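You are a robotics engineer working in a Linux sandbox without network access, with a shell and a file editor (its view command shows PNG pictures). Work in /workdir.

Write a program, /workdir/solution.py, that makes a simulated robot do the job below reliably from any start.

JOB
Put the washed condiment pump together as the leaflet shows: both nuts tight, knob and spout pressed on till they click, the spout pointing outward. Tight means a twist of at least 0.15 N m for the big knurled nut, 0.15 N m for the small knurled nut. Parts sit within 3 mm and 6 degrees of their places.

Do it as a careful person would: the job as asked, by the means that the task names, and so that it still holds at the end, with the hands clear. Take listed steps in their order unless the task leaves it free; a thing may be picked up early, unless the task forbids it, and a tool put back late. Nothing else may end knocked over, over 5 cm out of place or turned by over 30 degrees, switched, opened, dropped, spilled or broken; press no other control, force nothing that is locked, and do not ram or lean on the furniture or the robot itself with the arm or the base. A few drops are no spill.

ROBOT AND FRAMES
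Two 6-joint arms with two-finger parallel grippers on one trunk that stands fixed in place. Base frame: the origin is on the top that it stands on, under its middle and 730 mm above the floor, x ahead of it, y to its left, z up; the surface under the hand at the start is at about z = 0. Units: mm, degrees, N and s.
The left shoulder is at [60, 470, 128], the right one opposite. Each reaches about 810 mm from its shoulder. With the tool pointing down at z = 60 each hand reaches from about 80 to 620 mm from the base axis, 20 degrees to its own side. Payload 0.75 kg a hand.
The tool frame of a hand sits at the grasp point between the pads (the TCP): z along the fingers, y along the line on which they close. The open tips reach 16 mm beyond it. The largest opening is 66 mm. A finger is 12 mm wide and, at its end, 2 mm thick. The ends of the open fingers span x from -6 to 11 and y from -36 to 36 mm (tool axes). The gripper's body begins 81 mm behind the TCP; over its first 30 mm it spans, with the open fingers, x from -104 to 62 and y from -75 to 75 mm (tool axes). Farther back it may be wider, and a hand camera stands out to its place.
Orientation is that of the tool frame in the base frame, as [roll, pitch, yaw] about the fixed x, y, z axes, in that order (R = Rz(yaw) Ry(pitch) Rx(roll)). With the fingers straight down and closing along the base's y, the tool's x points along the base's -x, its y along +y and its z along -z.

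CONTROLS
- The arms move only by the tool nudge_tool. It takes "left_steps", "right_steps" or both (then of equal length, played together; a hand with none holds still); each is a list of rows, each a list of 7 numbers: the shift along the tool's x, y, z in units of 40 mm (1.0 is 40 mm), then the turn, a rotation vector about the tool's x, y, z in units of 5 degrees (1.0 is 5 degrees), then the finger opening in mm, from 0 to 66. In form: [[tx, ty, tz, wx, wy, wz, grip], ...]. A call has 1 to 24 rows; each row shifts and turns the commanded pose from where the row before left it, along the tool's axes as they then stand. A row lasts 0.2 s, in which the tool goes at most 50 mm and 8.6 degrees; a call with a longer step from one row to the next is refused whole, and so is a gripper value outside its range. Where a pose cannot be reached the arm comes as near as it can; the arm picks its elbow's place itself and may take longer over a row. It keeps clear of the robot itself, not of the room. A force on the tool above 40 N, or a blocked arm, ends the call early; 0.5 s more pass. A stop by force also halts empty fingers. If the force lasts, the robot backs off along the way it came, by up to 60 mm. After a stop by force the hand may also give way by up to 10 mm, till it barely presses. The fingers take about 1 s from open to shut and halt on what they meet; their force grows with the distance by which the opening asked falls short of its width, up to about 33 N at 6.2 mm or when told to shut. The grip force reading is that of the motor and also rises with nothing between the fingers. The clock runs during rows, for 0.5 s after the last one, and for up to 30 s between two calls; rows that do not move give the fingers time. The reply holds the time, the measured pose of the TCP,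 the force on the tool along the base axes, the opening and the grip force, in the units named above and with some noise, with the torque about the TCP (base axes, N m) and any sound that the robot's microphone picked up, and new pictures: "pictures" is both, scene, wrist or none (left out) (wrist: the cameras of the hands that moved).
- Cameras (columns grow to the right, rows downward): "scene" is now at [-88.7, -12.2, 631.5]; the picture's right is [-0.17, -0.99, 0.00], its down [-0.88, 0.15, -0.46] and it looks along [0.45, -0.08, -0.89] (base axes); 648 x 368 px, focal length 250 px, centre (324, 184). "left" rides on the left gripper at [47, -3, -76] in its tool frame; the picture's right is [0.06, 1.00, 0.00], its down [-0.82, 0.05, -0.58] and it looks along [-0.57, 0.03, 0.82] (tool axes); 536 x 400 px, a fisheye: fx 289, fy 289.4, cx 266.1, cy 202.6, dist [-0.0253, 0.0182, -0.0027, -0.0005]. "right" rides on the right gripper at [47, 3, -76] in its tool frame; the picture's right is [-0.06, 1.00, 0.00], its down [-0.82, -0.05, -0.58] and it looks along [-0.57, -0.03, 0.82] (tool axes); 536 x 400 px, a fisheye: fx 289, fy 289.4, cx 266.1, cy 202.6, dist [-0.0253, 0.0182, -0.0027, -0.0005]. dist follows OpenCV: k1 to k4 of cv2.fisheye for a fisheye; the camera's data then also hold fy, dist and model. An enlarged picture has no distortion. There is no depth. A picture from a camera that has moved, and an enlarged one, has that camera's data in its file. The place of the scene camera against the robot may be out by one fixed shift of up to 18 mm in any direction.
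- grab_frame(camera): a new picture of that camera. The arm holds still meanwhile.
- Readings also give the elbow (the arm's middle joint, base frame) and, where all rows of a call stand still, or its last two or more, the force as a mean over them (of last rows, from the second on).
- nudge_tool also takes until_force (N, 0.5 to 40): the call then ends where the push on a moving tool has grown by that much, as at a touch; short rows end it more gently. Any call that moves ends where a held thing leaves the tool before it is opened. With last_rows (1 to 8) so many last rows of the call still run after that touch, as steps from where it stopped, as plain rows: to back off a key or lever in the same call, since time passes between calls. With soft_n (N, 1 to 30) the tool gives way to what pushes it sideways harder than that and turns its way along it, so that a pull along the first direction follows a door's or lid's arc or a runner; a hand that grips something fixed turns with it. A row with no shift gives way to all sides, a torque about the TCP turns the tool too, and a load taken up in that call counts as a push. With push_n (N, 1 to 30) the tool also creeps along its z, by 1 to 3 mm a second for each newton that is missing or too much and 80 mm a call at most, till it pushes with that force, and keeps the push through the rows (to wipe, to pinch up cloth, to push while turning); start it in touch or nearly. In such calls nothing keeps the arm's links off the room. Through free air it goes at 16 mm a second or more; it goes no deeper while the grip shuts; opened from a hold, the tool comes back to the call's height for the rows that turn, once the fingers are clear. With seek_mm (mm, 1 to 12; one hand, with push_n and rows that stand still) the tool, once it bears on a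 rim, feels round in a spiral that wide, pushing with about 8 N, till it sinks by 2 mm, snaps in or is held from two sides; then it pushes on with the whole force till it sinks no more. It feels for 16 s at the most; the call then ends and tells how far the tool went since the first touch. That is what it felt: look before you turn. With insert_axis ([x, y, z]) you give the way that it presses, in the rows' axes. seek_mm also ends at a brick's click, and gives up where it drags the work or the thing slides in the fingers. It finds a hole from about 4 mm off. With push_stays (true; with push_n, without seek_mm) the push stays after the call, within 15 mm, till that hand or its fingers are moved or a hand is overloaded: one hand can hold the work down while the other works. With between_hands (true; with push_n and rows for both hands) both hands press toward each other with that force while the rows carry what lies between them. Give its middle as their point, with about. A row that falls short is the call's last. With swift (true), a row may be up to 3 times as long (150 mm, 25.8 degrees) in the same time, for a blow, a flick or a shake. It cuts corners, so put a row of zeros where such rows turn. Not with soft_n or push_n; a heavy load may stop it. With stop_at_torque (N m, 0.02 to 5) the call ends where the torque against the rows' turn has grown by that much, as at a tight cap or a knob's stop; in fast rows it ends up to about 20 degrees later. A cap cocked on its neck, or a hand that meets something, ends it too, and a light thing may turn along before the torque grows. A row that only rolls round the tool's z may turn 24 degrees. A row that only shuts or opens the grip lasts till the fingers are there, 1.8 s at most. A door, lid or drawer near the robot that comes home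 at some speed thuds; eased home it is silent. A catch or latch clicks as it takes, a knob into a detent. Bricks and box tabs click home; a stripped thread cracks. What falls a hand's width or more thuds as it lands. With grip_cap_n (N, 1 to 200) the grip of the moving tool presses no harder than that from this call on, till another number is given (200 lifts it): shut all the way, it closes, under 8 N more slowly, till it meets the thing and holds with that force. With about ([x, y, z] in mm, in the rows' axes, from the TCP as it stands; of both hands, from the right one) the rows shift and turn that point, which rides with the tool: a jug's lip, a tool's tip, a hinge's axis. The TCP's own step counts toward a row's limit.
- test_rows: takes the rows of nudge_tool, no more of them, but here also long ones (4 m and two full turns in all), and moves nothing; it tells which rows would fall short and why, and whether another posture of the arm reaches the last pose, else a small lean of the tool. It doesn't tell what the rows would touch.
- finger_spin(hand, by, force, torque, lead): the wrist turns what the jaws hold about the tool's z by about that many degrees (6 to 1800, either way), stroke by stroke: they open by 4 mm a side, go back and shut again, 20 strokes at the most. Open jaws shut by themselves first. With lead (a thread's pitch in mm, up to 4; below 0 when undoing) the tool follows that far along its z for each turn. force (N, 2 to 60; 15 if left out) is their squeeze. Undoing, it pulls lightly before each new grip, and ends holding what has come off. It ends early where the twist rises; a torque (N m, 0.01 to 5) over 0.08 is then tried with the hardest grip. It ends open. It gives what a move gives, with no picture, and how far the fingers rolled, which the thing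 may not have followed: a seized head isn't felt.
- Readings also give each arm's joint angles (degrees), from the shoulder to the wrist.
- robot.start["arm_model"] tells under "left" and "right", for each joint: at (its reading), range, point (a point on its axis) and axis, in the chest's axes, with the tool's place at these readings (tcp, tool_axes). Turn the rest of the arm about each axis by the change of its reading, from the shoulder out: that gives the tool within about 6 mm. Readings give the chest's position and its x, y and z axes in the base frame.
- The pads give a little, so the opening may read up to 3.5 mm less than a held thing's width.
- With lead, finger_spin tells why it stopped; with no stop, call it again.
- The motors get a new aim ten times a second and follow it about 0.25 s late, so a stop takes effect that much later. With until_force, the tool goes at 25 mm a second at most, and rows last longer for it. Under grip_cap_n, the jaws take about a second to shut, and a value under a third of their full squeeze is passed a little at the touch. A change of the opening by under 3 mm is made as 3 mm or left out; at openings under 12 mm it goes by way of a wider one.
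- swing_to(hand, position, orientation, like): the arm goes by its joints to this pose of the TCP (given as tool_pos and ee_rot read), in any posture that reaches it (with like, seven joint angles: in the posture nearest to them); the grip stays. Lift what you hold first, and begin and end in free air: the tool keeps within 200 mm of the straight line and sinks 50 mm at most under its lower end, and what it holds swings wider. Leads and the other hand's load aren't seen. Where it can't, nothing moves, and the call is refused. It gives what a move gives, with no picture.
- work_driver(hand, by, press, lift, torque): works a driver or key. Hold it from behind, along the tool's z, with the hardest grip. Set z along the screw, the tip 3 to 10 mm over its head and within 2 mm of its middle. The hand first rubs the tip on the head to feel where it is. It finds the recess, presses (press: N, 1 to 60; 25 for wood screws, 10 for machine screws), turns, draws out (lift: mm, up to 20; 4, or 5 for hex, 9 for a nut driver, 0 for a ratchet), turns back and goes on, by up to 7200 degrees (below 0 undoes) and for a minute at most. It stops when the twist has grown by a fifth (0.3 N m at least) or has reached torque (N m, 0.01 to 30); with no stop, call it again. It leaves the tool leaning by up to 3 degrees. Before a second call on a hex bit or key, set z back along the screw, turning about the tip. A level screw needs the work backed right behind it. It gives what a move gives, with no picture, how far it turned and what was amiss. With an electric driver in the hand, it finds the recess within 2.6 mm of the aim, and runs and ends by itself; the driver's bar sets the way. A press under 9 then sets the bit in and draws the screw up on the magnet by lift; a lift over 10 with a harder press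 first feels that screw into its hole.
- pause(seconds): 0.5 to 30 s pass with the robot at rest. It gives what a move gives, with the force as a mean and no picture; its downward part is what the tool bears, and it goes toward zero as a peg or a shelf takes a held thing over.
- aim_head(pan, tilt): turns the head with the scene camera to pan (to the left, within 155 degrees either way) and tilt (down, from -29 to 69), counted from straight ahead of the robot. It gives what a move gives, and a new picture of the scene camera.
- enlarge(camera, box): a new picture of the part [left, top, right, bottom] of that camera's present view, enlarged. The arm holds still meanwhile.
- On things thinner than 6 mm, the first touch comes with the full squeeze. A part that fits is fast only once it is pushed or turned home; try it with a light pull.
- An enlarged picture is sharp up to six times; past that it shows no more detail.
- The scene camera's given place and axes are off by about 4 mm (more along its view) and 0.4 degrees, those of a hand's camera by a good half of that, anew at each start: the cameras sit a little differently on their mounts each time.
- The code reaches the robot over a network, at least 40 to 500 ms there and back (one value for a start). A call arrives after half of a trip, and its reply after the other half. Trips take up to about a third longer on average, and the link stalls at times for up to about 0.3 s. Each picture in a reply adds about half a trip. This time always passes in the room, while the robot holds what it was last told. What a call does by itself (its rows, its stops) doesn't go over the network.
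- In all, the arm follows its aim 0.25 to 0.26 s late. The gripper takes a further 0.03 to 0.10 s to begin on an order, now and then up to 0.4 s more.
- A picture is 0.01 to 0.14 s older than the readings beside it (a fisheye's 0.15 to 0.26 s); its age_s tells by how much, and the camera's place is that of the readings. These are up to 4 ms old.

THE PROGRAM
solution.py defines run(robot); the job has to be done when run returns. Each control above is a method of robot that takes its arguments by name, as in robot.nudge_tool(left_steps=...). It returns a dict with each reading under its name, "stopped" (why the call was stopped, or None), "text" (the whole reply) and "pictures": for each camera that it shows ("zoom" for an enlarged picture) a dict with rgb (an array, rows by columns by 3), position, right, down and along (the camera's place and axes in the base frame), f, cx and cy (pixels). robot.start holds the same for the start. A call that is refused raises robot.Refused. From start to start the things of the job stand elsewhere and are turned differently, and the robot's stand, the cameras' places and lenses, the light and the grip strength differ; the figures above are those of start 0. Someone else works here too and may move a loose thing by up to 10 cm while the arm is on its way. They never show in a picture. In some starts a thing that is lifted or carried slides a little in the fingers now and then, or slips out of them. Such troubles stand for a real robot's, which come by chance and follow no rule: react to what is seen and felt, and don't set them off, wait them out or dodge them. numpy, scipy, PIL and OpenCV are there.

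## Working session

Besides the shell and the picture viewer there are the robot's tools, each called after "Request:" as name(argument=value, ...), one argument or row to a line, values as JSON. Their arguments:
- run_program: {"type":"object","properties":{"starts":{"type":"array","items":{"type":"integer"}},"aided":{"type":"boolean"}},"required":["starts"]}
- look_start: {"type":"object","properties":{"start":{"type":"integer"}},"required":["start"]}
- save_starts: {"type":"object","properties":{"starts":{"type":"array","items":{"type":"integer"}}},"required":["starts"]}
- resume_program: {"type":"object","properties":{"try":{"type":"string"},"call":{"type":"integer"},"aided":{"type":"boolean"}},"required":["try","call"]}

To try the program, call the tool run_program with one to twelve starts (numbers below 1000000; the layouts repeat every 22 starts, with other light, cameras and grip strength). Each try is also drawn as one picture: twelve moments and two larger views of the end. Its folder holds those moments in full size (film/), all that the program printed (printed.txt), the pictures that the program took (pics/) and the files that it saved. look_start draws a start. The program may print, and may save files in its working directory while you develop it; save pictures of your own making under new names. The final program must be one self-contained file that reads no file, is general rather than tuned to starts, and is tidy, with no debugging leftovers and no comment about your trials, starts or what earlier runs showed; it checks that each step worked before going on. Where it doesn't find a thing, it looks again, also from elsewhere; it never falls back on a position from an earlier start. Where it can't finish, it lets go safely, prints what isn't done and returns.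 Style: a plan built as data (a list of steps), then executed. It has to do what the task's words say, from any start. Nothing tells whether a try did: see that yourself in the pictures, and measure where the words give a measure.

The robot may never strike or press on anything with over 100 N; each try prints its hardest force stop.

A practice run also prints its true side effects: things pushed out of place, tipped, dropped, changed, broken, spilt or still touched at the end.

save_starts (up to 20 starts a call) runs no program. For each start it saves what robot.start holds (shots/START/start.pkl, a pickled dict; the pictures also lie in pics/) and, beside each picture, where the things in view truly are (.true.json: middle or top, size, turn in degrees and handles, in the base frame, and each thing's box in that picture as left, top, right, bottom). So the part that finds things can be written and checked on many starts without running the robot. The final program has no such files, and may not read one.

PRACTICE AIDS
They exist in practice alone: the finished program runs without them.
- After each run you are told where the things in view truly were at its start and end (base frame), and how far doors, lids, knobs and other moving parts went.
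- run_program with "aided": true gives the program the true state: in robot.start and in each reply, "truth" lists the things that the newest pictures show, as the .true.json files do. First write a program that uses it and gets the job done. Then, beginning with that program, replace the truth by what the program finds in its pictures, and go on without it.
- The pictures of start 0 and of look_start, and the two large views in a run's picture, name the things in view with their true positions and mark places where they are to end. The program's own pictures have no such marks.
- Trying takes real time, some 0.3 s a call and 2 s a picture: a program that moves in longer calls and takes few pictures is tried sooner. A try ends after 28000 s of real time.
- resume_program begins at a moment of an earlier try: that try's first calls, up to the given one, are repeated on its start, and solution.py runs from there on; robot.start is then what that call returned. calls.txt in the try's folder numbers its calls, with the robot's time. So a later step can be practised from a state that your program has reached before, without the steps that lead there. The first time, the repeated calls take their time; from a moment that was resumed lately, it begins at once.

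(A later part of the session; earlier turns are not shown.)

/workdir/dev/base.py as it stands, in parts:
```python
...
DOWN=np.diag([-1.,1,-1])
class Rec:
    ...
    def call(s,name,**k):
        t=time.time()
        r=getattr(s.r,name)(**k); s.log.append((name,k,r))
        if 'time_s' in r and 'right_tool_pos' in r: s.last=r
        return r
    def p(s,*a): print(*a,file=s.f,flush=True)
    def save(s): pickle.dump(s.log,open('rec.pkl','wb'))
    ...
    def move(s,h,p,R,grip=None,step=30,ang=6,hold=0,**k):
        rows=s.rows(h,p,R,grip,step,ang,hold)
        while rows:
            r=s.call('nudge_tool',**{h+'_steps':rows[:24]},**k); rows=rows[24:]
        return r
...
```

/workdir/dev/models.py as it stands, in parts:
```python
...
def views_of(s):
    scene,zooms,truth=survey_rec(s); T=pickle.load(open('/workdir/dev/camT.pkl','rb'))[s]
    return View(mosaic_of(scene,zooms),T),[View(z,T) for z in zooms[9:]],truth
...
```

View /workdir/start0/pics/000_scene.png

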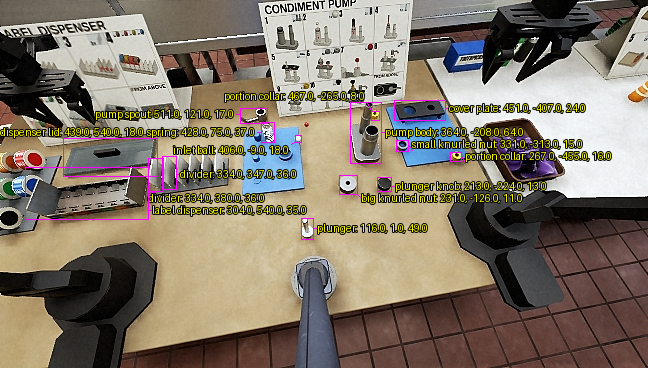

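```bash
cd /workdir; cat > dev/t7.py <<'E'
from models import *
M,Zs,truth=views_of(0)
Image.fromarray(np.clip(M.image,0,255).astype(np.uint8)).save('/workdir/pics/m0.png')
for o in truth: print(o)
E
cd dev; python t7.py; cat t5.py
```

```text
{'name': 'pump body', 'centre': [364.0, -208.0, 64.0], 'size': [136.0, 76.0, 128.0], 'yaw': -5.0, 'tilt': 0, 'foot_top_z': [0.0, 128.0]}
{'name': 'inlet ball', 'centre': [406.0, -9.0, 18.0], 'size': [19.0, 19.0, 19.0], 'yaw': 36.0, 'tilt': 0, 'foot_top_z': [8.0, 27.0]}
{'name': 'outlet ball', 'centre': [464.0, -43.0, 7.0], 'size': [14.0, 14.0, 14.0], 'yaw': -135.0, 'tilt': 0, 'foot_top_z': [0.0, 14.0]}
{'name': 'spring', 'centre': [428.0, 75.0, 37.0], 'size': [28.0, 28.0, 58.0], 'yaw': -17.0, 'tilt': 0, 'foot_top_z': [8.0, 66.0]}
{'name': 'plunger', 'centre': [116.0, 1.0, 49.0], 'size': [30.0, 30.0, 98.0], 'yaw': -24.0, 'tilt': 0, 'foot_top_z': [0.0, 98.0]}
{'name': 'cover plate', 'centre': [451.0, -407.0, 24.0], 'size': [148.0, 58.0, 8.0], 'yaw': -91.0, 'tilt': 0, 'foot_top_z': [20.0, 28.0]}
{'name': 'portion collar', 'centre': [267.0, -455.0, 16.0], 'size': [24.0, 24.0, 15.0], 'yaw': 30.0, 'tilt': 0, 'foot_top_z': [8.0, 23.0]}
{'name': 'portion collar', 'centre': [467.0, -265.0, 8.0], 'size': [24.0, 24.0, 15.0], 'yaw': 19.0, 'tilt': 0, 'foot_top_z': [0.0, 15.0]}
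{'name': 'big knurled nut', 'centre': [231.0, -126.0, 11.0], 'size': [47.0, 47.0, 21.0], 'yaw': -151.0, 'tilt': 0, 'foot_top_z': [0.0, 21.0]}
{'name': 'small knurled nut', 'centre': [331.0, -313.0, 15.0], 'size': [33.0, 33.0, 14.0], 'yaw': -177.0, 'tilt': 0, 'foot_top_z': [8.0, 22.0]}
{'name': 'plunger knob', 'centre': [213.0, -224.0, 13.0], 'size': [38.0, 38.0, 26.0], 'yaw': 66.0, 'tilt': 0, 'foot_top_z': [0.0, 26.0]}
{'name': 'pump spout', 'centre': [511.0, 121.0, 17.0], 'size': [83.0, 29.0, 40.0], 'yaw': 95.0, 'tilt': 178, 'foot_top_z': [-4.0, 39.0]}
{'name': 'divider', 'centre': [334.0, 380.0, 36.0], 'size': [3.0, 75.0, 60.0], 'yaw': -90.0, 'tilt': 0, 'foot_top_z': [6.0, 66.0]}
{'name': 'dispenser lid', 'centre': [439.0, 540.0, 18.0], 'size': [237.0, 92.0, 36.0], 'yaw': -90.0, 'tilt': 0, 'foot_top_z': [0.0, 36.0]}
{'name': 'divider', 'centre': [334.0, 347.0, 36.0], 'size': [3.0, 75.0, 60.0], 'yaw': -90.0, 'tilt': 0, 'foot_top_z': [6.0, 66.0]}
{'name': 'label dispenser', 'centre': [304.0, 540.0, 35.0], 'size': [229.0, 84.0, 70.0], 'yaw': -90.0, 'tilt': 0, 'foot_top_z': [0.0, 70.0]}
{'name': 'drying board', 'centre': [377.0, -406.0, 10.0], 'size': [190.0, 230.0, 20.0], 'yaw': -91.0, 'tilt': 0, 'foot_top_z': [0.0, 20.0]}
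from models import *
from scipy.optimize import least_squares
W=world_of(0)
L=pickle.load(open('/workdir/runs/005_start0/rec.pkl','rb'))
m=L[0][2]['arm_model']['right']; idx=[0,1,3,4,5,6]
at=np.array(m['at'])[idx]; pts=np.array(m['point'])[idx]+[0,0,128]; ax=unit(np.array(m['axis'])[idx])
T0=frame(np.array(m['tcp'])+[0,0,128],Rotation.from_matrix(np.array(m['tool_axes']).T).as_matrix())
def FK(q):
    T=np.eye(4); fr=[]
    for j in range(6):
        T=T@about(pts[j],turn(ax[j]*(q[j]-at[j]))); fr.append(T)
    return T@T0,fr
data=[];last=None
for n,k,r in L:
    if 'right_tool_pos' in r: last=r
    pic=r.get('pictures',{}).get('right')
    if pic is None: continue
    V=View(pic); F,sc=localise(V,W)
    Tr=toolT(last,'right'); mount=inverse(Tr)@V.told
    q=np.array(last['right_joint angles'])[idx]
    print(difference(FK(q)[0],Tr),mount[:3,3])
    data.append((q,Tr,V.T@inverse(mount)))
def torque(q):
    T,fr=FK(q); P=[apply(fr[j],pts[j]) for j in range(6)]; A=[fr[j][:3,:3]@ax[j] for j in range(6)]
    masses=[(1,0.8,(P[1]+P[2])/2),(2,0.6,(P[2]+P[3])/2),(3,0.4,(P[3]+P[4])/2),(5,0.9,apply(T,(0,0,-110)))]
    return np.array([sum(mm*9.81*A[j]@np.cross(c-P[j],-Z)/1000 for k,mm,c in masses if k>=j) for j in range(6)])
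def model(x,q,Tr,use):
    d=x[:6]+(x[18:24]*torque(q) if 'sag' in use else 0)
    T=FK(q+d)[0]@inverse(FK(q)[0])@Tr
    if 'base' in use: T=motion(x[6:12],pts[1])@T
    if 'tool' in use: T=T@motion(x[12:18],np.zeros(3))
    return T
for use in (['tool'],['sag','tool'],['base','tool'],['base','tool','sag']):
    f=lambda x: np.r_[np.concatenate([difference(model(x,q,Tr,use),Tt)*[1,1,1,4,4,4] for q,Tr,Tt in data]),x*0.02]
    r=least_squares(f,np.zeros(24)); res=r.fun[:-24].reshape(-1,6)/[1,1,1,4,4,4]
    print(use,res.std(0)); print(r.x.reshape(4,6))
print(res)
```

View /workdir/pics/m0.png

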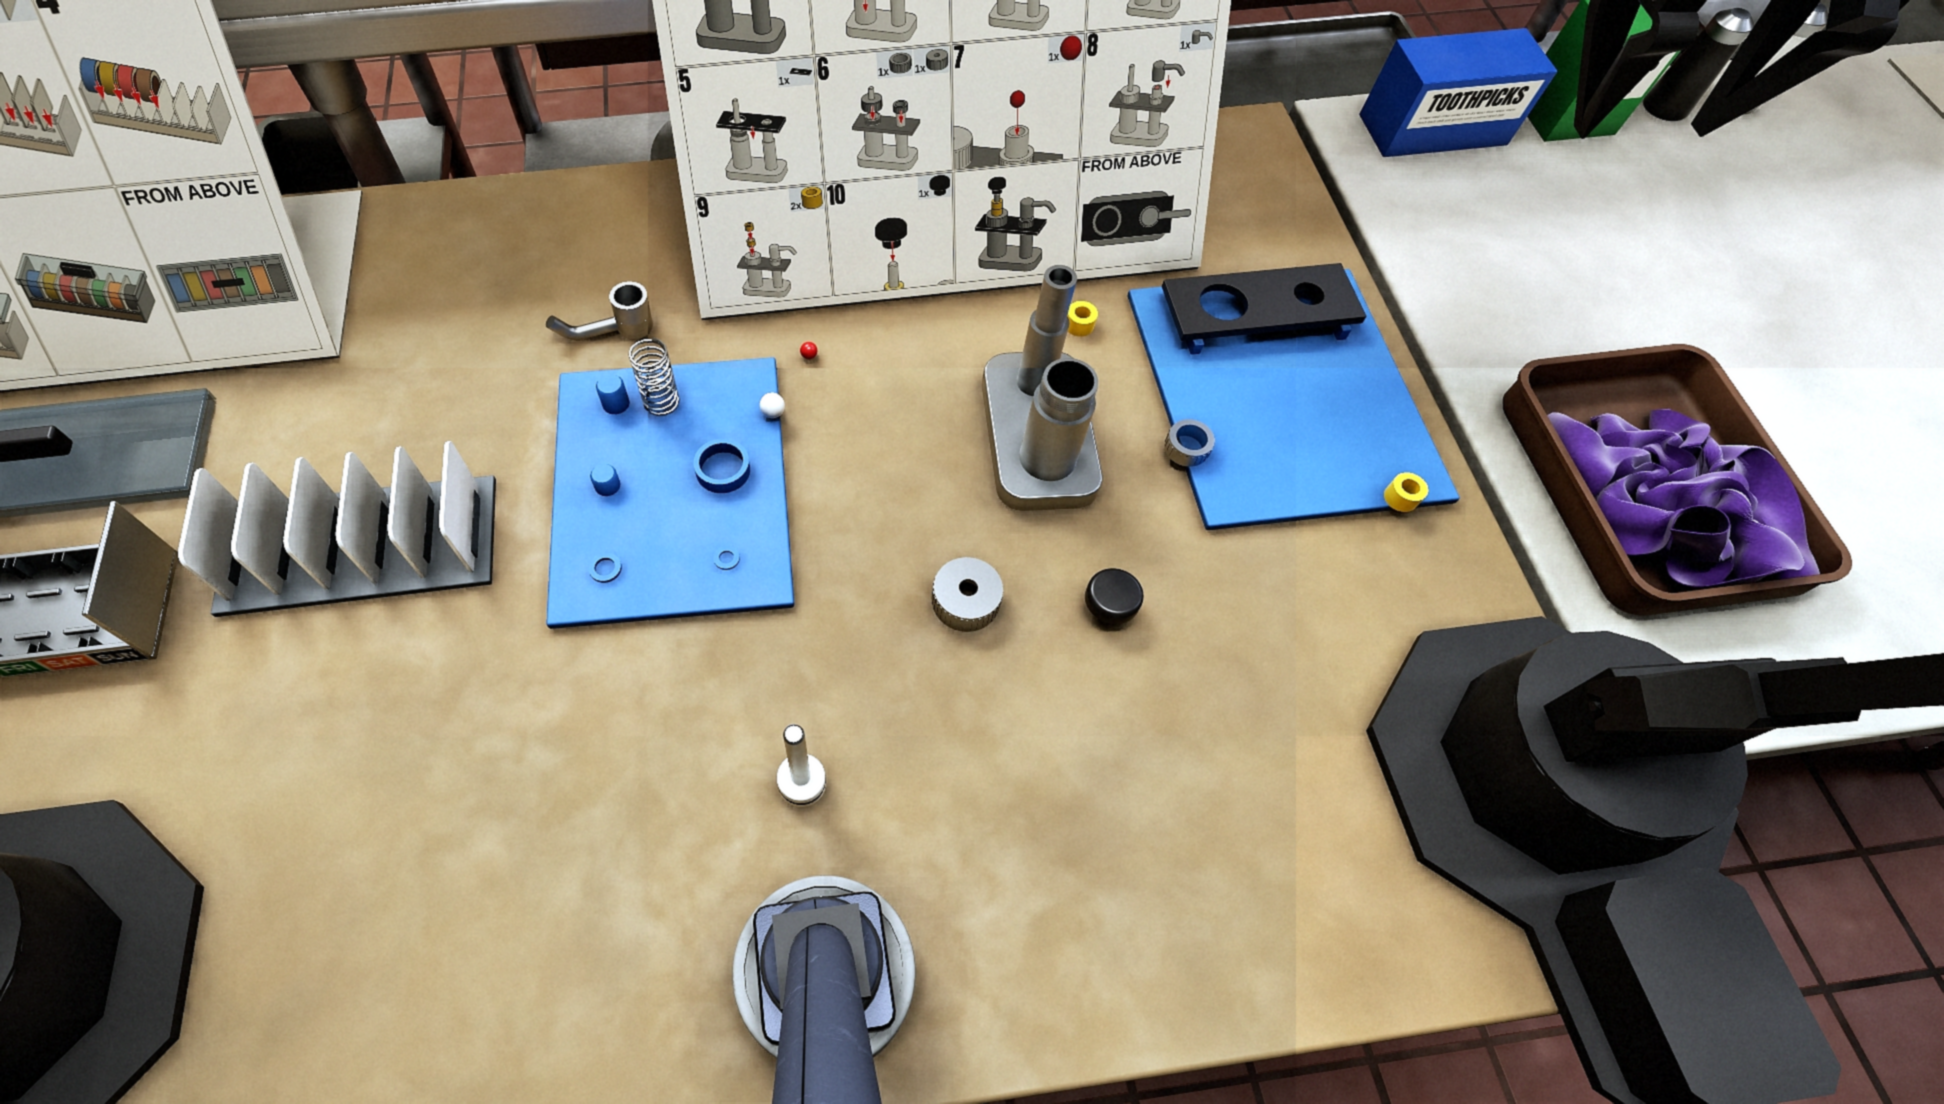

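```bash
cd /workdir/runs; for d in 002_start0 004_start0 006_start0; do echo == $d; ls $d; head -c 3500 $d/log.txt 2>/dev/null; head -c 1500 $d/printed.txt; done
```

```text
== 002_start0
calls.txt
film
film.png
pics
printed.txt
solution.py
dict_keys(['stopped', 'text', 'time_s', 'left_tool_pos', 'left_ee_rot', 'left_ft_force', 'left_moment', 'left_width', 'left_gripper_force', 'left_joint angles', 'left_elbow', 'right_tool_pos', 'right_ee_rot', 'right_ft_force', 'right_moment', 'right_width', 'right_gripper_force', 'right_joint angles', 'right_elbow', 'chest position', 'chest axes', 'head pan, tilt', 'truth', 'pictures', 'arm_model'])
time_s: 0.0
left_tool_pos: [395.1, 469.8, 203.3]
left_ee_rot: [179.8, -0.8, 180.0]
left_ft_force: [0.0, 0.0, 0.0]
left_moment: [-0.01, 0.02, 0.03]
left_width: 66.0
left_gripper_force: 0.2
left_joint angles: [0.2, -3.8, 0.0, 99.2, -0.2, 85.4, 0.1]
left_elbow: [99.0, 470.0, 431.0]
right_tool_pos: [257.3, -399.4, 316.4]
right_ee_rot: [-179.7, -0.5, 180.0]
right_ft_force: [0.3, -0.9, -0.2]
right_moment: [-0.01, -0.01, -0.02]
right_width: 66.0
right_gripper_force: 0.0
right_joint angles: [19.8, -25.3, 0.0, 97.6, -0.1, 108.3, 19.7]
right_elbow: [-10.0, -494.8, 424.9]
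chest position: [0.1, -0.1, 128.0]
chest axes: [[1.0, 0.0004, 0.0], [-0.0004, 1.0, 0.0], [0.0, 0.0, 1.0]]
head pan, tilt: [-9.7, 62.7]
{'left': {'at': [0.15, -3.8, 0.0, 99.23, -0.18, 85.39, 0.08], 'range': [[-175.0, 175.0], [-104.0, 70.0], [0.0, 0.0], [2.0, 178.0], [-175.0, 175.0], [-105.0, 126.0], [-175.0, 175.0]], 'point': [[60.0, 470.0, -48.0], [60.0, 470.0, 0.0], [60.0, 470.0, 0.0], [99.6, 469.9, 303.3], [298.7, 469.4, 284.4], [398.2, 469.1, 274.9], [396.7, 469.4, 170.2]], 'axis': [[0.0, 0.0, -1.0], [0.0026, 1.0, 0.0], == 004_start0
calls.txt
film
film.png
log.txt
pics
printed.txt
solution.py
Traceback (most recent call last):
  File "solution.py", line 9, in run
    R.call('enlarge',camera='scene',box=[u,v,u+162,v+92])
    ~~~~~~^^^^^^^^^^^^^^^^^^^^^^^^^^^^^^^^^^^^^^^^^^^^^^^
  File "/workdir/dev/base.py", line 12, in call
    r=getattr(s.r,name)(**k); s.log.append((name,k,r))
Refused: 652 is not a number from 0 to 648
== 006_start0
calls.txt
film
film.png
log.txt
pics
printed.txt
rec.pkl
solution.py
```

```bash
cd /workdir/runs; python - <<'E'
import pickle
L=pickle.load(open('005_start0/rec.pkl','rb'))
print(L[0][2]['arm_model']['right'])
for n,k,r in L[1:4]:
    print(n,{a:(b if not isinstance(b,list) else len(b)) for a,b in k.items()}); print(r['text'])
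E
```

```text
{'at': [19.85, -25.32, 0.0, 97.6, -0.12, 108.31, 19.74], 'range': [[-175.0, 175.0], [-104.0, 70.0], [0.0, 0.0], [2.0, 178.0], [-175.0, 175.0], [-105.0, 126.0], [-175.0, 175.0]], 'point': [[60.0, -470.0, -48.0], [60.0, -470.0, 0.0], [60.0, -470.0, 0.0], [-10.0, -495.3, 296.7], [169.2, -430.6, 357.5], [258.8, -398.3, 388.0], [257.8, -398.8, 283.2]], 'axis': [[0.0, 0.0, 1.0], [-0.3395, 0.9406, 0.0], [0.0, 0.0, 0.0], [-0.3395, 0.9406, 0.0], [0.896, 0.3234, 0.3042], [-0.3389, 0.9408, -0.002], [-0.0091, -0.0055, -0.9999]], 'slides': [False, False, False, False, False, False, False], 'tcp': [257.0, -399.3, 188.2], 'tool_axes': [[-1.0, -0.0003, 0.0083], [-0.0004, 1.0, -0.0055], [-0.0083, -0.0055, -1.0]]}
aim_head {'pan': -15, 'tilt': 57}
time_s: 1.1
left_tool_pos: [395.2, 469.6, 203.3]
left_ee_rot: [179.8, -0.8, 180.0]
left_ft_force: [0.8, 0.0, 0.2]
left_moment: [0.09, 0.08, 0.01]
left_width: 66.0
left_gripper_force: 0.1
left_joint angles: [0.1, -3.8, 0.0, 99.2, -0.2, 85.4, 0.1]
left_elbow: [99.9, 469.9, 431.0]
right_tool_pos: [257.1, -399.4, 316.4]
right_ee_rot: [-179.7, -0.5, 180.0]
right_ft_force: [-0.3, 0.9, 0.4]
right_moment: [-0.04, 0.01, 0.0]
right_width: 66.0
right_gripper_force: 0.0
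right_joint angles: [19.8, -25.3, 0.0, 97.6, -0.1, 108.3, 19.7]
right_elbow: [-10.0, -494.8, 424.9]
chest position: [0.1, -0.1, 128.0]
chest axes: [[1.0, 0.0, 0.0], [0.0, 1.0, 0.0], [0.0, 0.0, 1.0]]
head pan, tilt: [-14.9, 57.0]
enlarge {'camera': 'scene', 'box': 4}
4.00 times; it has an f, cx and cy of its own
enlarge {'camera': 'scene', 'box': 4}
4.00 times; it has an f, cx and cy of its own
```

```bash
cd /workdir/runs; cat 006_start0/solution.py; cat 006_start0/log.txt; python - <<'E'
import pickle,numpy as np
np.set_printoptions(precision=2,suppress=True,linewidth=170)
L=pickle.load(open('006_start0/rec.pkl','rb'))
for n,k,r in L[1:40]:
    if n=='nudge_tool':
        for h in('left','right'):
            if h+'_steps' in k:
                rows=np.array(k[h+'_steps']); print(h,len(rows),rows.sum(0)[:3]*40,rows.sum(0)[3:6]*5,r[h+'_tool_pos'],r[h+'_ee_rot'],r[h+'_ft_force'],r['time_s'])
E
ls 003_start1; cat 003_start1/solution.py | head -40
```

```text
import sys; sys.path.insert(0,'/workdir/dev')
from base import *
def run(robot):
    R=Rec(robot)
    for h,s in(('left',1),('right',-1)):
        p,_=R.pose(h)
        R.move(h,[p[0],p[1],max(p[2],280)],DOWN)
        R.move(h,[330,s*480,290],DOWN)
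    r=R.call('aim_head',pan=-15,tilt=60)
    c=r['pictures']['scene']
    # 3x tiles
    for v in (70,170,246):
        for u in (130,320,):
            R.call('enlarge',camera='scene',box=[u,v,u+216,v+122])
    def zoom(P,w=108,h=61):
        d=np.array(P)-c['position']
        u=c['cx']+c['f']*d@c['right']/(d@c['along']); v=c['cy']+c['f']*d@c['down']/(d@c['along'])
        u=int(np.clip(u-w/2,0,648-w)); v=int(np.clip(v-h/2,0,368-h))
        return R.call('enlarge',camera='scene',box=[u,v,u+w,v+h])
    zoom([0,0,0],108,108); zoom([60,470,0],160,160); zoom([60,-470,0],160,160)
    for o in r['truth']:
        if o['name']=='pump body': zoom(o['centre'],108,108)
        if o['name'] in('pump spout','plunger','spring','plunger knob'): zoom(o['centre'])
    R.save()
left 3 [  0.71   0.18 -76.7 ] [ 0.2 -0.8 -0. ] [394.3, 470.7, 277.0] [180.0, -0.5, 179.9] [-4.3, -0.9, -5.0] 1.2
left 3 [ 64.39   9.23 -12.63] [ 0.  -0.5 -0.1] [335.9, 478.4, 293.7] [180.0, 0.8, -179.8] [6.7, 0.4, 2.7] 2.4
right 1 [0. 0. 0.] [-0.3 -0.5  0. ] [257.7, -399.2, 316.4] [-179.8, -0.3, 180.0] [2.7, 0.9, 2.6] 3.1
right 4 [-72.39 -80.74  26.34] [-0.2 -0.3  0. ] [325.5, -479.5, 287.9] [179.8, -0.3, 179.9] [-2.2, 1.1, -1.7] 4.6
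calls.txt
film
film.png
pics
printed.txt
solution.py
zooms.pkl
import numpy as np, os, sys, time, pickle
def run(robot):
    s = robot.start
    print(os.getcwd(), sys.version, os.cpu_count())
    import cv2, scipy
    print(cv2.__version__, scipy.__version__, np.__version__)
    r = robot.aim_head(pan=-15, tilt=57)
    c = r['pictures']['scene']
    print({k:v for k,v in c.items() if k!='rgb'})
    out=[]
    for o in r['truth']:
        if not any(w in o['name'] for w in ('pump','ball','spring','plunger','cover','collar','nut')): continue
        d=np.array(o['centre'])-c['position']
        u=c['cx']+c['f']*d@c['right']/(d@c['along']); v=c['cy']+c['f']*d@c['down']/(d@c['along'])
        box=[u-54,v-30.5,u+54,v+30.5]
        t=time.time()
        z=robot.enlarge(camera='scene', box=[int(round(b)) for b in box])
        print(o['name'],box,z['text'],{k:v for k,v in z['pictures']['zoom'].items() if k!='rgb'},time.time()-t)
        out.append((o,z['pictures']['zoom']))
    pickle.dump(out,open('zooms.pkl','wb'))
```

```bash
cd /workdir; cat > solution.py <<'E'
import sys; sys.path.insert(0,'/workdir/dev')
from base import *
def run(robot):
    R=Rec(robot); h='right'
    R.move(h,[300,-200,260],DOWN)
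    def st(tag):
        r=R.last; R.p(tag,r[h+'_tool_pos'],r[h+'_ee_rot'],r[h+'_ft_force'],r[h+'_moment'],r[h+'_joint angles'],r['time_s'])
    def rows(L,**k):
        R.call('nudge_tool',right_steps=[[-x/40,y/40,-z/40,0,0,0,66] for x,y,z in L],**k)
    st('at')
    for i in range(2): rows([(0,0,0)]); st('zero')
    R.call('pause',seconds=3); st('pause')
    for ax in range(3):
        e=np.eye(3)[ax]
        for sgn in (1,-1):
            for i in range(12):
                rows([tuple(e*sgn*1.0)]); st('step %d %d'%(ax,sgn))
    R.save()
E
```

```text
(no output)
```

Request:
run_program(
  starts=[0],
  aided=true,
)

```text
start 0: the program ran to its end; ended at 64 s after 76 calls; force stops 0; side effects: none; picture: runs/009_start0/film.png
truly, at the start (base frame, mm): pump body middle [364.0, -208.0, 64.0], turned -5.0 degrees; inlet ball middle [406.0, -9.0, 18.0], turned 36.0 degrees; outlet ball middle [464.0, -43.0, 7.0], turned -135.0 degrees; spring middle [428.0, 75.0, 37.0], turned -17.0 degrees; plunger middle [116.0, 1.0, 49.0], turned -24.0 degrees; cover plate middle [451.0, -407.0, 24.0], turned -91.0 degrees; portion collar middle [267.0, -455.0, 16.0], turned 30.0 degrees; portion collar middle [467.0, -265.0, 8.0], turned 19.0 degrees; big knurled nut middle [231.0, -126.0, 11.0], turned -151.0 degrees; small knurled nut middle [331.0, -313.0, 15.0], turned -177.0 degrees; plunger knob middle [213.0, -224.0, 13.0], turned 66.0 degrees; pump spout middle [511.0, 121.0, 17.0], turned 95.0 degrees; divider middle [334.0, 380.0, 36.0], turned -90.0 degrees; dispenser lid middle [439.0, 540.0, 18.0], turned -90.0 degrees; divider middle [334.0, 347.0, 36.0], turned -90.0 degrees; label dispenser middle [304.0, 540.0, 35.0], turned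 -90.0 degrees
truly, at the end (base frame, mm): pump body middle [364.0, -208.0, 64.0], turned -5.0 degrees; inlet ball middle [406.0, -9.0, 18.0], turned 36.0 degrees; outlet ball middle [464.0, -43.0, 7.0], turned -135.0 degrees; spring middle [428.0, 75.0, 37.0], turned -17.0 degrees; plunger middle [116.0, 1.0, 49.0], turned -24.0 degrees; cover plate middle [451.0, -407.0, 24.0], turned -91.0 degrees; portion collar middle [267.0, -455.0, 16.0], turned 30.0 degrees; portion collar middle [467.0, -265.0, 8.0], turned 19.0 degrees; big knurled nut middle [231.0, -126.0, 11.0], turned -151.0 degrees; small knurled nut middle [331.0, -313.0, 15.0], turned -177.0 degrees; plunger knob middle [213.0, -224.0, 13.0], turned 66.0 degrees; pump spout middle [511.0, 121.0, 17.0], turned 95.0 degrees; divider middle [334.0, 380.0, 36.0], turned -90.0 degrees; dispenser lid middle [439.0, 540.0, 18.0], turned -90.0 degrees; divider middle [334.0, 347.0, 36.0], turned -90.0 degrees; label dispenser middle [304.0, 540.0, 35.0], turned -90.0 degrees
```

```bash
cd /workdir/runs; cat $(ls -d 0*_start0 | tail -1)/log.txt
```

```text
at [297.6, -202.5, 260.8] [-179.2, -0.5, -179.7] [-3.9, -4.0, -3.1] [-0.09, 0.18, -0.01] [48.4, 0.6, 0.0, 83.0, -0.1, 97.3, 48.1] 2.2
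zero [297.9, -202.1, 261.0] [-179.3, -0.5, -179.7] [-4.4, -4.1, -2.3] [-0.07, 0.18, 0.02] [48.4, 0.7, 0.0, 82.9, -0.1, 97.3, 48.1] 3.0
zero [298.0, -202.0, 261.0] [-179.3, -0.5, -179.7] [-2.8, -4.9, -2.9] [-0.08, 0.13, 0.0] [48.4, 0.7, 0.0, 82.9, -0.1, 97.3, 48.1] 3.7
pause [298.4, -201.6, 261.3] [-179.4, -0.4, -179.7] [-2.2, -2.7, -1.7] [-0.08, 0.08, 0.04] [48.4, 0.7, 0.0, 82.8, -0.1, 97.2, 48.1] 7.3
step 0 1 [298.9, -201.1, 261.1] [-179.5, -0.3, -179.7] [-3.1, -3.1, -0.7] [-0.13, 0.12, 0.04] [48.4, 0.8, 0.0, 82.8, -0.1, 97.1, 48.1] 8.1
step 0 1 [299.4, -200.8, 260.0] [-179.3, -0.4, -179.8] [-3.7, -3.8, -3.3] [-0.09, 0.12, 0.03] [48.4, 1.0, 0.0, 82.8, -0.1, 97.1, 48.1] 8.9
step 0 1 [301.2, -200.3, 260.2] [-179.4, -0.3, -179.8] [-4.9, -4.5, -4.1] [0.06, 0.03, -0.03] [48.3, 1.2, 0.0, 82.4, -0.1, 97.1, 48.0] 9.7
step 0 1 [301.8, -200.6, 260.3] [-179.4, -0.3, -179.8] [-3.5, -3.8, -2.6] [-0.01, 0.06, 0.02] [48.1, 1.3, 0.0, 82.4, -0.1, 97.1, 47.9] 10.4
step 0 1 [302.6, -201.1, 260.3] [-179.5, -0.3, -179.8] [-3.2, -2.4, -0.6] [-0.12, 0.13, -0.01] [48.0, 1.3, 0.0, 82.3, -0.1, 97.0, 47.8] 11.2
step 0 1 [304.1, -201.8, 259.2] [-179.4, -0.4, -179.9] [-3.4, -4.1, -2.6] [-0.08, 0.17, 0.02] [47.8, 1.4, 0.0, 82.3, -0.1, 97.0, 47.6] 12.0
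step 0 1 [304.8, -201.4, 258.6] [-179.3, -0.4, -179.9] [-5.1, -4.3, -2.9] [-0.05, 0.14, -0.01] [47.7, 1.6, 0.0, 82.2, -0.1, 97.0, 47.5] 12.8
step 0 1 [305.2, -201.3, 258.3] [-179.3, -0.4, -179.9] [-4.0, -4.1, -3.1] [-0.1, 0.15, 0.02] [47.7, 1.7, 0.0, 82.2, -0.1, 97.0, 47.5] 13.6
step 0 1 [305.9, -200.8, 258.9] [-179.4, -0.4, -179.9] [-5.1, -4.4, -3.8] [0.05, 0.05, -0.02] [47.6, 1.8, 0.0, 82.0, -0.1, 97.0, 47.4] 14.3
step 0 1 [307.9, -200.8, 258.2] [-179.3, -0.4, -179.9] [-4.7, -4.6, -3.3] [-0.05, 0.06, -0.01] [47.5, 2.1, 0.0, 81.8, -0.1, 97.0, 47.3] 15.1
step 0 1 [308.9, -200.3, 258.5] [-179.4, -0.3, -179.9] [-5.2, -4.6, -3.2] [0.08, 0.0, -0.02] [47.4, 2.2, 0.0, 81.5, -0.1, 97.0, 47.2] 15.9
step 0 1 [309.8, -200.3, 258.8] [-179.4, -0.3, -179.9] [-4.4, -4.8, -4.3] [0.11, -0.08, -0.02] [47.3, 2.3, 0.0, 81.4, -0.1, 97.0, 47.0] 16.7
step 0 -1 [309.9, -200.2, 258.9] [-179.5, -0.3, -179.9] [-1.2, -1.5, -1.3] [-0.01, 0.08, -0.04] [47.2, 2.3, 0.0, 81.4, -0.1, 97.0, 47.0] 17.5
step 0 -1 [309.9, -200.2, 258.9] [-179.5, -0.3, -179.9] [-0.5, -1.4, -0.1] [-0.06, 0.06, 0.0] [47.2, 2.3, 0.0, 81.4, -0.1, 97.0, 47.0] 18.2
step 0 -1 [309.8, -200.1, 258.8] [-179.5, -0.3, -179.9] [-0.7, -0.8, -1.8] [0.13, -0.02, 0.0] [47.3, 2.3, 0.0, 81.4, -0.1, 97.0, 47.1] 19.0
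step 0 -1 [308.9, -199.5, 258.6] [-179.4, -0.3, -179.9] [2.4, 1.2, 1.6] [-0.03, 0.1, 0.02] [47.4, 2.3, 0.0, 81.4, -0.1, 97.0, 47.3] 19.8
step 0 -1 [308.4, -199.2, 258.5] [-179.4, -0.3, -179.9] [1.7, 2.0, 2.1] [0.02, 0.05, -0.01] [47.5, 2.3, 0.0, 81.4, -0.1, 97.0, 47.4] 20.6
step 0 -1 [307.8, -198.9, 258.7] [-179.4, -0.3, -179.9] [2.4, 2.0, 1.9] [0.06, -0.01, 0.01] [47.6, 2.3, 0.0, 81.4, -0.1, 97.0, 47.5] 21.4
step 0 -1 [307.6, -198.9, 257.9] [-179.3, -0.4, -179.9] [3.6, 1.8, 1.1] [0.05, -0.02, 0.01] [47.7, 2.3, 0.0, 81.5, -0.1, 97.0, 47.5] 22.2
step 0 -1 [305.8, -198.8, 256.2] [-179.1, -0.6, -179.9] [4.4, 5.1, 4.5] [-0.13, 0.14, 0.02] [47.9, 2.3, 0.0, 81.9, -0.1, 96.9, 47.7] 22.9
step 0 -1 [305.7, -198.8, 256.1] [-179.1, -0.6, -179.9] [5.1, 4.9, 3.3] [-0.12, 0.14, 0.0] [47.9, 2.3, 0.0, 81.9, -0.1, 96.9, 47.7] 23.7
step 0 -1 [304.5, -198.7, 254.9] [-179.1, -0.6, -179.9] [5.2, 6.9, 3.0] [-0.11, 0.16, 0.02] [48.1, 2.1, 0.0, 82.4, -0.1, 96.6, 47.9] 24.5
step 0 -1 [304.1, -199.0, 255.9] [-179.3, -0.4, -179.9] [4.8, 4.9, 3.0] [0.02, 0.03, 0.01] [48.1, 1.8, 0.0, 82.5, -0.1, 96.5, 47.9] 25.3
step 0 -1 [302.6, -198.5, 254.9] [-179.2, -0.5, -179.9] [5.6, 5.2, 3.8] [-0.08, 0.12, 0.01] [48.3, 1.8, 0.0, 82.7, -0.1, 96.5, 48.1] 26.1
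step 1 1 [301.9, -198.7, 255.2] [-179.2, -0.5, -179.9] [4.2, 4.2, 2.6] [-0.09, 0.15, 0.03] [48.3, 1.6, 0.0, 82.9, -0.1, 96.4, 48.2] 26.8
step 1 1 [301.5, -198.4, 255.2] [-179.2, -0.5, -179.9] [1.6, 0.4, -1.7] [-0.02, 0.09, 0.0] [48.4, 1.6, 0.0, 82.9, -0.1, 96.4, 48.2] 27.6
step 1 1 [301.1, -198.2, 255.2] [-179.2, -0.5, -179.9] [-0.3, -1.3, -0.7] [-0.04, 0.07, 0.0] [48.5, 1.6, 0.0, 82.9, -0.1, 96.4, 48.3] 28.5
step 1 1 [300.4, -197.6, 255.4] [-179.2, -0.4, -179.9] [-0.8, -0.9, -0.4] [-0.07, 0.14, 0.01] [48.7, 1.6, 0.0, 82.9, -0.1, 96.4, 48.5] 29.3
step 1 1 [299.3, -196.5, 255.4] [-179.2, -0.4, -179.9] [-2.5, -2.4, -3.4] [-0.05, 0.12, 0.05] [48.9, 1.6, 0.0, 82.9, -0.1, 96.4, 48.7] 30.1
step 1 1 [300.1, -195.6, 257.4] [-179.5, -0.2, -179.9] [-3.4, -3.9, -3.4] [0.03, 0.02, 0.04] [48.9, 1.6, 0.0, 82.5, -0.1, 96.4, 48.8] 30.9
step 1 1 [299.7, -195.0, 257.7] [-179.6, -0.1, -179.9] [-3.5, -4.3, -3.8] [0.0, 0.09, -0.01] [49.0, 1.6, 0.0, 82.4, -0.2, 96.4, 48.9] 31.6
step 1 1 [299.8, -193.5, 258.4] [-179.7, 0.0, -180.0] [-4.3, -4.9, -4.3] [0.07, -0.02, 0.03] [49.2, 1.7, 0.0, 82.1, -0.2, 96.4, 49.1] 32.4
step 1 1 [299.9, -192.1, 258.6] [-179.7, 0.0, -180.0] [-4.1, -5.1, -3.8] [0.21, -0.07, 0.02] [49.3, 1.9, 0.0, 81.9, -0.2, 96.5, 49.2] 33.2
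step 1 1 [299.9, -191.4, 258.1] [-179.7, 0.0, -180.0] [-4.5, -4.6, -4.3] [0.07, -0.04, 0.01] [49.4, 2.1, 0.0, 81.7, -0.2, 96.5, 49.2] 34.0
step 1 1 [300.2, -190.6, 258.5] [-179.7, 0.0, -179.9] [-3.6, -5.1, -4.5] [0.13, -0.08, 0.02] [49.4, 2.2, 0.0, 81.5, -0.2, 96.5, 49.3] 34.8
step 1 1 [300.5, -189.7, 258.6] [-179.7, 0.0, -179.9] [-3.2, -4.4, -3.2] [0.18, -0.08, 0.0] [49.5, 2.4, 0.0, 81.3, -0.2, 96.6, 49.3] 35.6
step 1 -1 [300.1, -189.3, 258.6] [-179.7, 0.0, -179.9] [-1.8, -2.9, -1.1] [0.13, -0.06, 0.01] [49.6, 2.4, 0.0, 81.2, -0.2, 96.6, 49.4] 36.3
step 1 -1 [300.1, -189.2, 258.6] [-179.7, 0.0, -179.9] [-0.4, -1.2, -1.5] [0.13, -0.08, 0.03] [49.6, 2.4, 0.0, 81.2, -0.2, 96.6, 49.4] 37.1
step 1 -1 [300.1, -189.3, 258.6] [-179.7, 0.0, -179.9] [1.7, 1.3, 1.6] [0.1, -0.06, 0.0] [49.6, 2.4, 0.0, 81.2, -0.2, 96.6, 49.4] 37.9
step 1 -1 [300.0, -189.3, 258.5] [-179.7, 0.0, -179.9] [3.7, 3.5, 2.0] [0.04, -0.06, -0.01] [49.6, 2.4, 0.0, 81.3, -0.2, 96.6, 49.4] 38.7
step 1 -1 [300.5, -189.8, 258.5] [-179.6, 0.0, -179.9] [1.8, 2.5, 1.9] [0.03, 0.0, 0.0] [49.5, 2.4, 0.0, 81.3, -0.2, 96.6, 49.3] 39.5
step 1 -1 [301.2, -191.4, 257.6] [-179.5, -0.2, -179.9] [2.9, 4.5, 2.7] [0.01, 0.06, 0.0] [49.2, 2.4, 0.0, 81.5, -0.2, 96.6, 49.1] 40.3
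step 1 -1 [300.9, -192.1, 256.6] [-179.4, -0.3, -179.9] [3.7, 5.9, 3.2] [0.01, 0.01, -0.03] [49.2, 2.4, 0.0, 81.7, -0.2, 96.6, 49.0] 41.0
step 1 -1 [301.1, -193.6, 255.1] [-179.2, -0.5, -179.9] [4.6, 5.6, 4.0] [-0.05, 0.12, -0.01] [49.0, 2.3, 0.0, 82.1, -0.2, 96.6, 48.8] 41.8
step 1 -1 [301.0, -193.7, 255.1] [-179.2, -0.5, -179.9] [4.5, 5.5, 3.4] [-0.07, 0.08, 0.02] [49.0, 2.3, 0.0, 82.1, -0.2, 96.6, 48.8] 42.6
step 1 -1 [300.8, -195.7, 255.3] [-179.1, -0.5, -179.9] [5.1, 5.6, 3.0] [-0.12, 0.13, 0.02] [48.8, 2.0, 0.0, 82.4, -0.2, 96.6, 48.6] 43.4
step 1 -1 [300.6, -196.6, 255.6] [-179.1, -0.5, -179.9] [5.5, 5.6, 4.8] [-0.15, 0.14, 0.0] [48.7, 1.8, 0.0, 82.6, -0.2, 96.6, 48.5] 44.2
step 1 -1 [299.8, -197.7, 254.6] [-179.1, -0.5, -179.9] [6.1, 5.8, 4.2] [-0.08, 0.07, -0.04] [48.7, 1.6, 0.0, 83.1, -0.2, 96.3, 48.5] 45.0
step 2 1 [299.7, -197.8, 254.6] [-179.1, -0.5, -179.9] [3.9, 3.5, 0.5] [0.06, 0.02, -0.01] [48.7, 1.5, 0.0, 83.1, -0.2, 96.3, 48.5] 45.8
step 2 1 [299.6, -197.9, 254.7] [-179.1, -0.5, -179.9] [2.5, 2.9, -0.7] [0.16, -0.11, 0.02] [48.7, 1.5, 0.0, 83.1, -0.2, 96.4, 48.5] 46.5
step 2 1 [299.7, -198.4, 255.9] [-179.1, -0.5, -179.9] [-1.4, 0.2, -4.1] [0.19, -0.14, 0.01] [48.7, 1.5, 0.0, 82.9, -0.2, 96.7, 48.5] 47.3
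step 2 1 [299.9, -198.6, 256.1] [-179.1, -0.5, -179.9] [0.1, 1.0, -3.2] [0.11, -0.11, -0.03] [48.7, 1.5, 0.0, 82.9, -0.2, 96.7, 48.4] 48.1
step 2 1 [300.1, -198.9, 257.3] [-179.1, -0.5, -179.8] [-1.2, -0.8, -4.0] [0.17, -0.13, -0.03] [48.6, 1.5, 0.0, 82.6, -0.2, 97.0, 48.4] 48.9
step 2 1 [300.0, -198.5, 259.6] [-179.2, -0.4, -179.9] [-1.2, -2.5, -3.2] [0.13, -0.13, -0.04] [48.6, 1.5, 0.0, 82.2, -0.2, 97.2, 48.4] 49.7
step 2 1 [300.3, -198.7, 261.8] [-179.3, -0.3, -179.9] [-3.2, -0.9, -3.6] [0.16, -0.12, -0.01] [48.6, 1.5, 0.0, 81.9, -0.2, 97.5, 48.4] 50.4
step 2 1 [300.2, -198.6, 262.2] [-179.3, -0.4, -179.9] [-2.4, -1.4, -2.6] [0.14, -0.13, -0.02] [48.6, 1.5, 0.0, 81.7, -0.2, 97.6, 48.4] 51.2
step 2 1 [300.1, -198.7, 262.7] [-179.3, -0.4, -179.9] [-2.3, -1.1, -4.2] [0.17, -0.04, 0.0] [48.6, 1.5, 0.0, 81.6, -0.2, 97.7, 48.4] 52.0
step 2 1 [299.9, -198.6, 265.1] [-179.3, -0.3, -179.9] [-2.5, -1.5, -4.4] [0.16, -0.12, -0.01] [48.6, 1.5, 0.0, 81.2, -0.2, 98.1, 48.4] 52.8
step 2 1 [299.8, -199.0, 266.3] [-179.3, -0.3, -179.9] [-2.8, -2.2, -4.5] [0.15, -0.15, -0.01] [48.6, 1.5, 0.0, 81.0, -0.2, 98.3, 48.4] 53.6
step 2 1 [299.7, -199.1, 267.3] [-179.3, -0.3, -179.9] [-2.2, -0.9, -2.9] [0.15, -0.1, 0.0] [48.6, 1.5, 0.0, 80.8, -0.2, 98.6, 48.4] 54.4
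step 2 -1 [299.7, -199.1, 267.4] [-179.3, -0.3, -179.9] [-1.5, -0.1, -2.0] [0.01, 0.0, -0.02] [48.6, 1.4, 0.0, 80.8, -0.2, 98.6, 48.4] 55.1
step 2 -1 [299.7, -199.1, 267.5] [-179.3, -0.3, -179.9] [-0.3, 0.8, 1.2] [-0.11, 0.11, -0.03] [48.6, 1.4, 0.0, 80.7, -0.2, 98.6, 48.4] 55.9
step 2 -1 [300.5, -198.1, 267.4] [-179.6, -0.1, -179.9] [2.2, 2.7, 2.8] [-0.1, 0.12, -0.03] [48.6, 1.4, 0.0, 80.7, -0.2, 98.2, 48.4] 56.7
step 2 -1 [300.5, -198.2, 267.3] [-179.6, -0.1, -179.9] [2.0, 0.8, 2.1] [-0.15, 0.12, 0.02] [48.6, 1.4, 0.0, 80.8, -0.2, 98.2, 48.4] 57.5
step 2 -1 [300.9, -197.7, 267.0] [-179.7, 0.0, -179.9] [1.7, 2.9, 3.0] [-0.12, 0.14, 0.01] [48.6, 1.4, 0.0, 80.8, -0.2, 98.0, 48.4] 58.3
step 2 -1 [300.5, -198.2, 264.3] [-179.5, -0.1, -179.9] [3.3, 3.3, 3.2] [-0.13, 0.1, 0.0] [48.6, 1.4, 0.0, 81.4, -0.2, 97.7, 48.4] 59.0
step 2 -1 [300.8, -198.0, 263.7] [-179.5, -0.1, -179.9] [2.6, 2.5, 3.0] [-0.13, 0.14, 0.02] [48.6, 1.4, 0.0, 81.5, -0.2, 97.5, 48.4] 59.8
step 2 -1 [300.7, -198.2, 262.9] [-179.5, -0.1, -179.9] [2.8, 4.1, 3.0] [-0.14, 0.15, 0.01] [48.6, 1.4, 0.0, 81.7, -0.2, 97.4, 48.4] 60.6
step 2 -1 [300.7, -198.1, 261.7] [-179.5, -0.2, -179.9] [3.1, 4.1, 3.6] [-0.12, 0.11, -0.02] [48.6, 1.4, 0.0, 81.9, -0.2, 97.2, 48.4] 61.4
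step 2 -1 [301.0, -198.2, 260.4] [-179.5, -0.2, -179.9] [2.9, 3.6, 3.7] [-0.12, 0.12, -0.01] [48.6, 1.4, 0.0, 82.2, -0.2, 97.0, 48.4] 62.2
step 2 -1 [301.0, -198.1, 258.9] [-179.5, -0.2, -179.9] [2.8, 3.7, 2.6] [-0.13, 0.1, 0.0] [48.6, 1.4, 0.0, 82.4, -0.2, 96.7, 48.4] 63.0
step 2 -1 [301.0, -198.1, 258.5] [-179.5, -0.2, -179.9] [2.7, 3.9, 3.0] [-0.12, 0.13, 0.0] [48.6, 1.4, 0.0, 82.5, -0.2, 96.6, 48.4] 63.7
```

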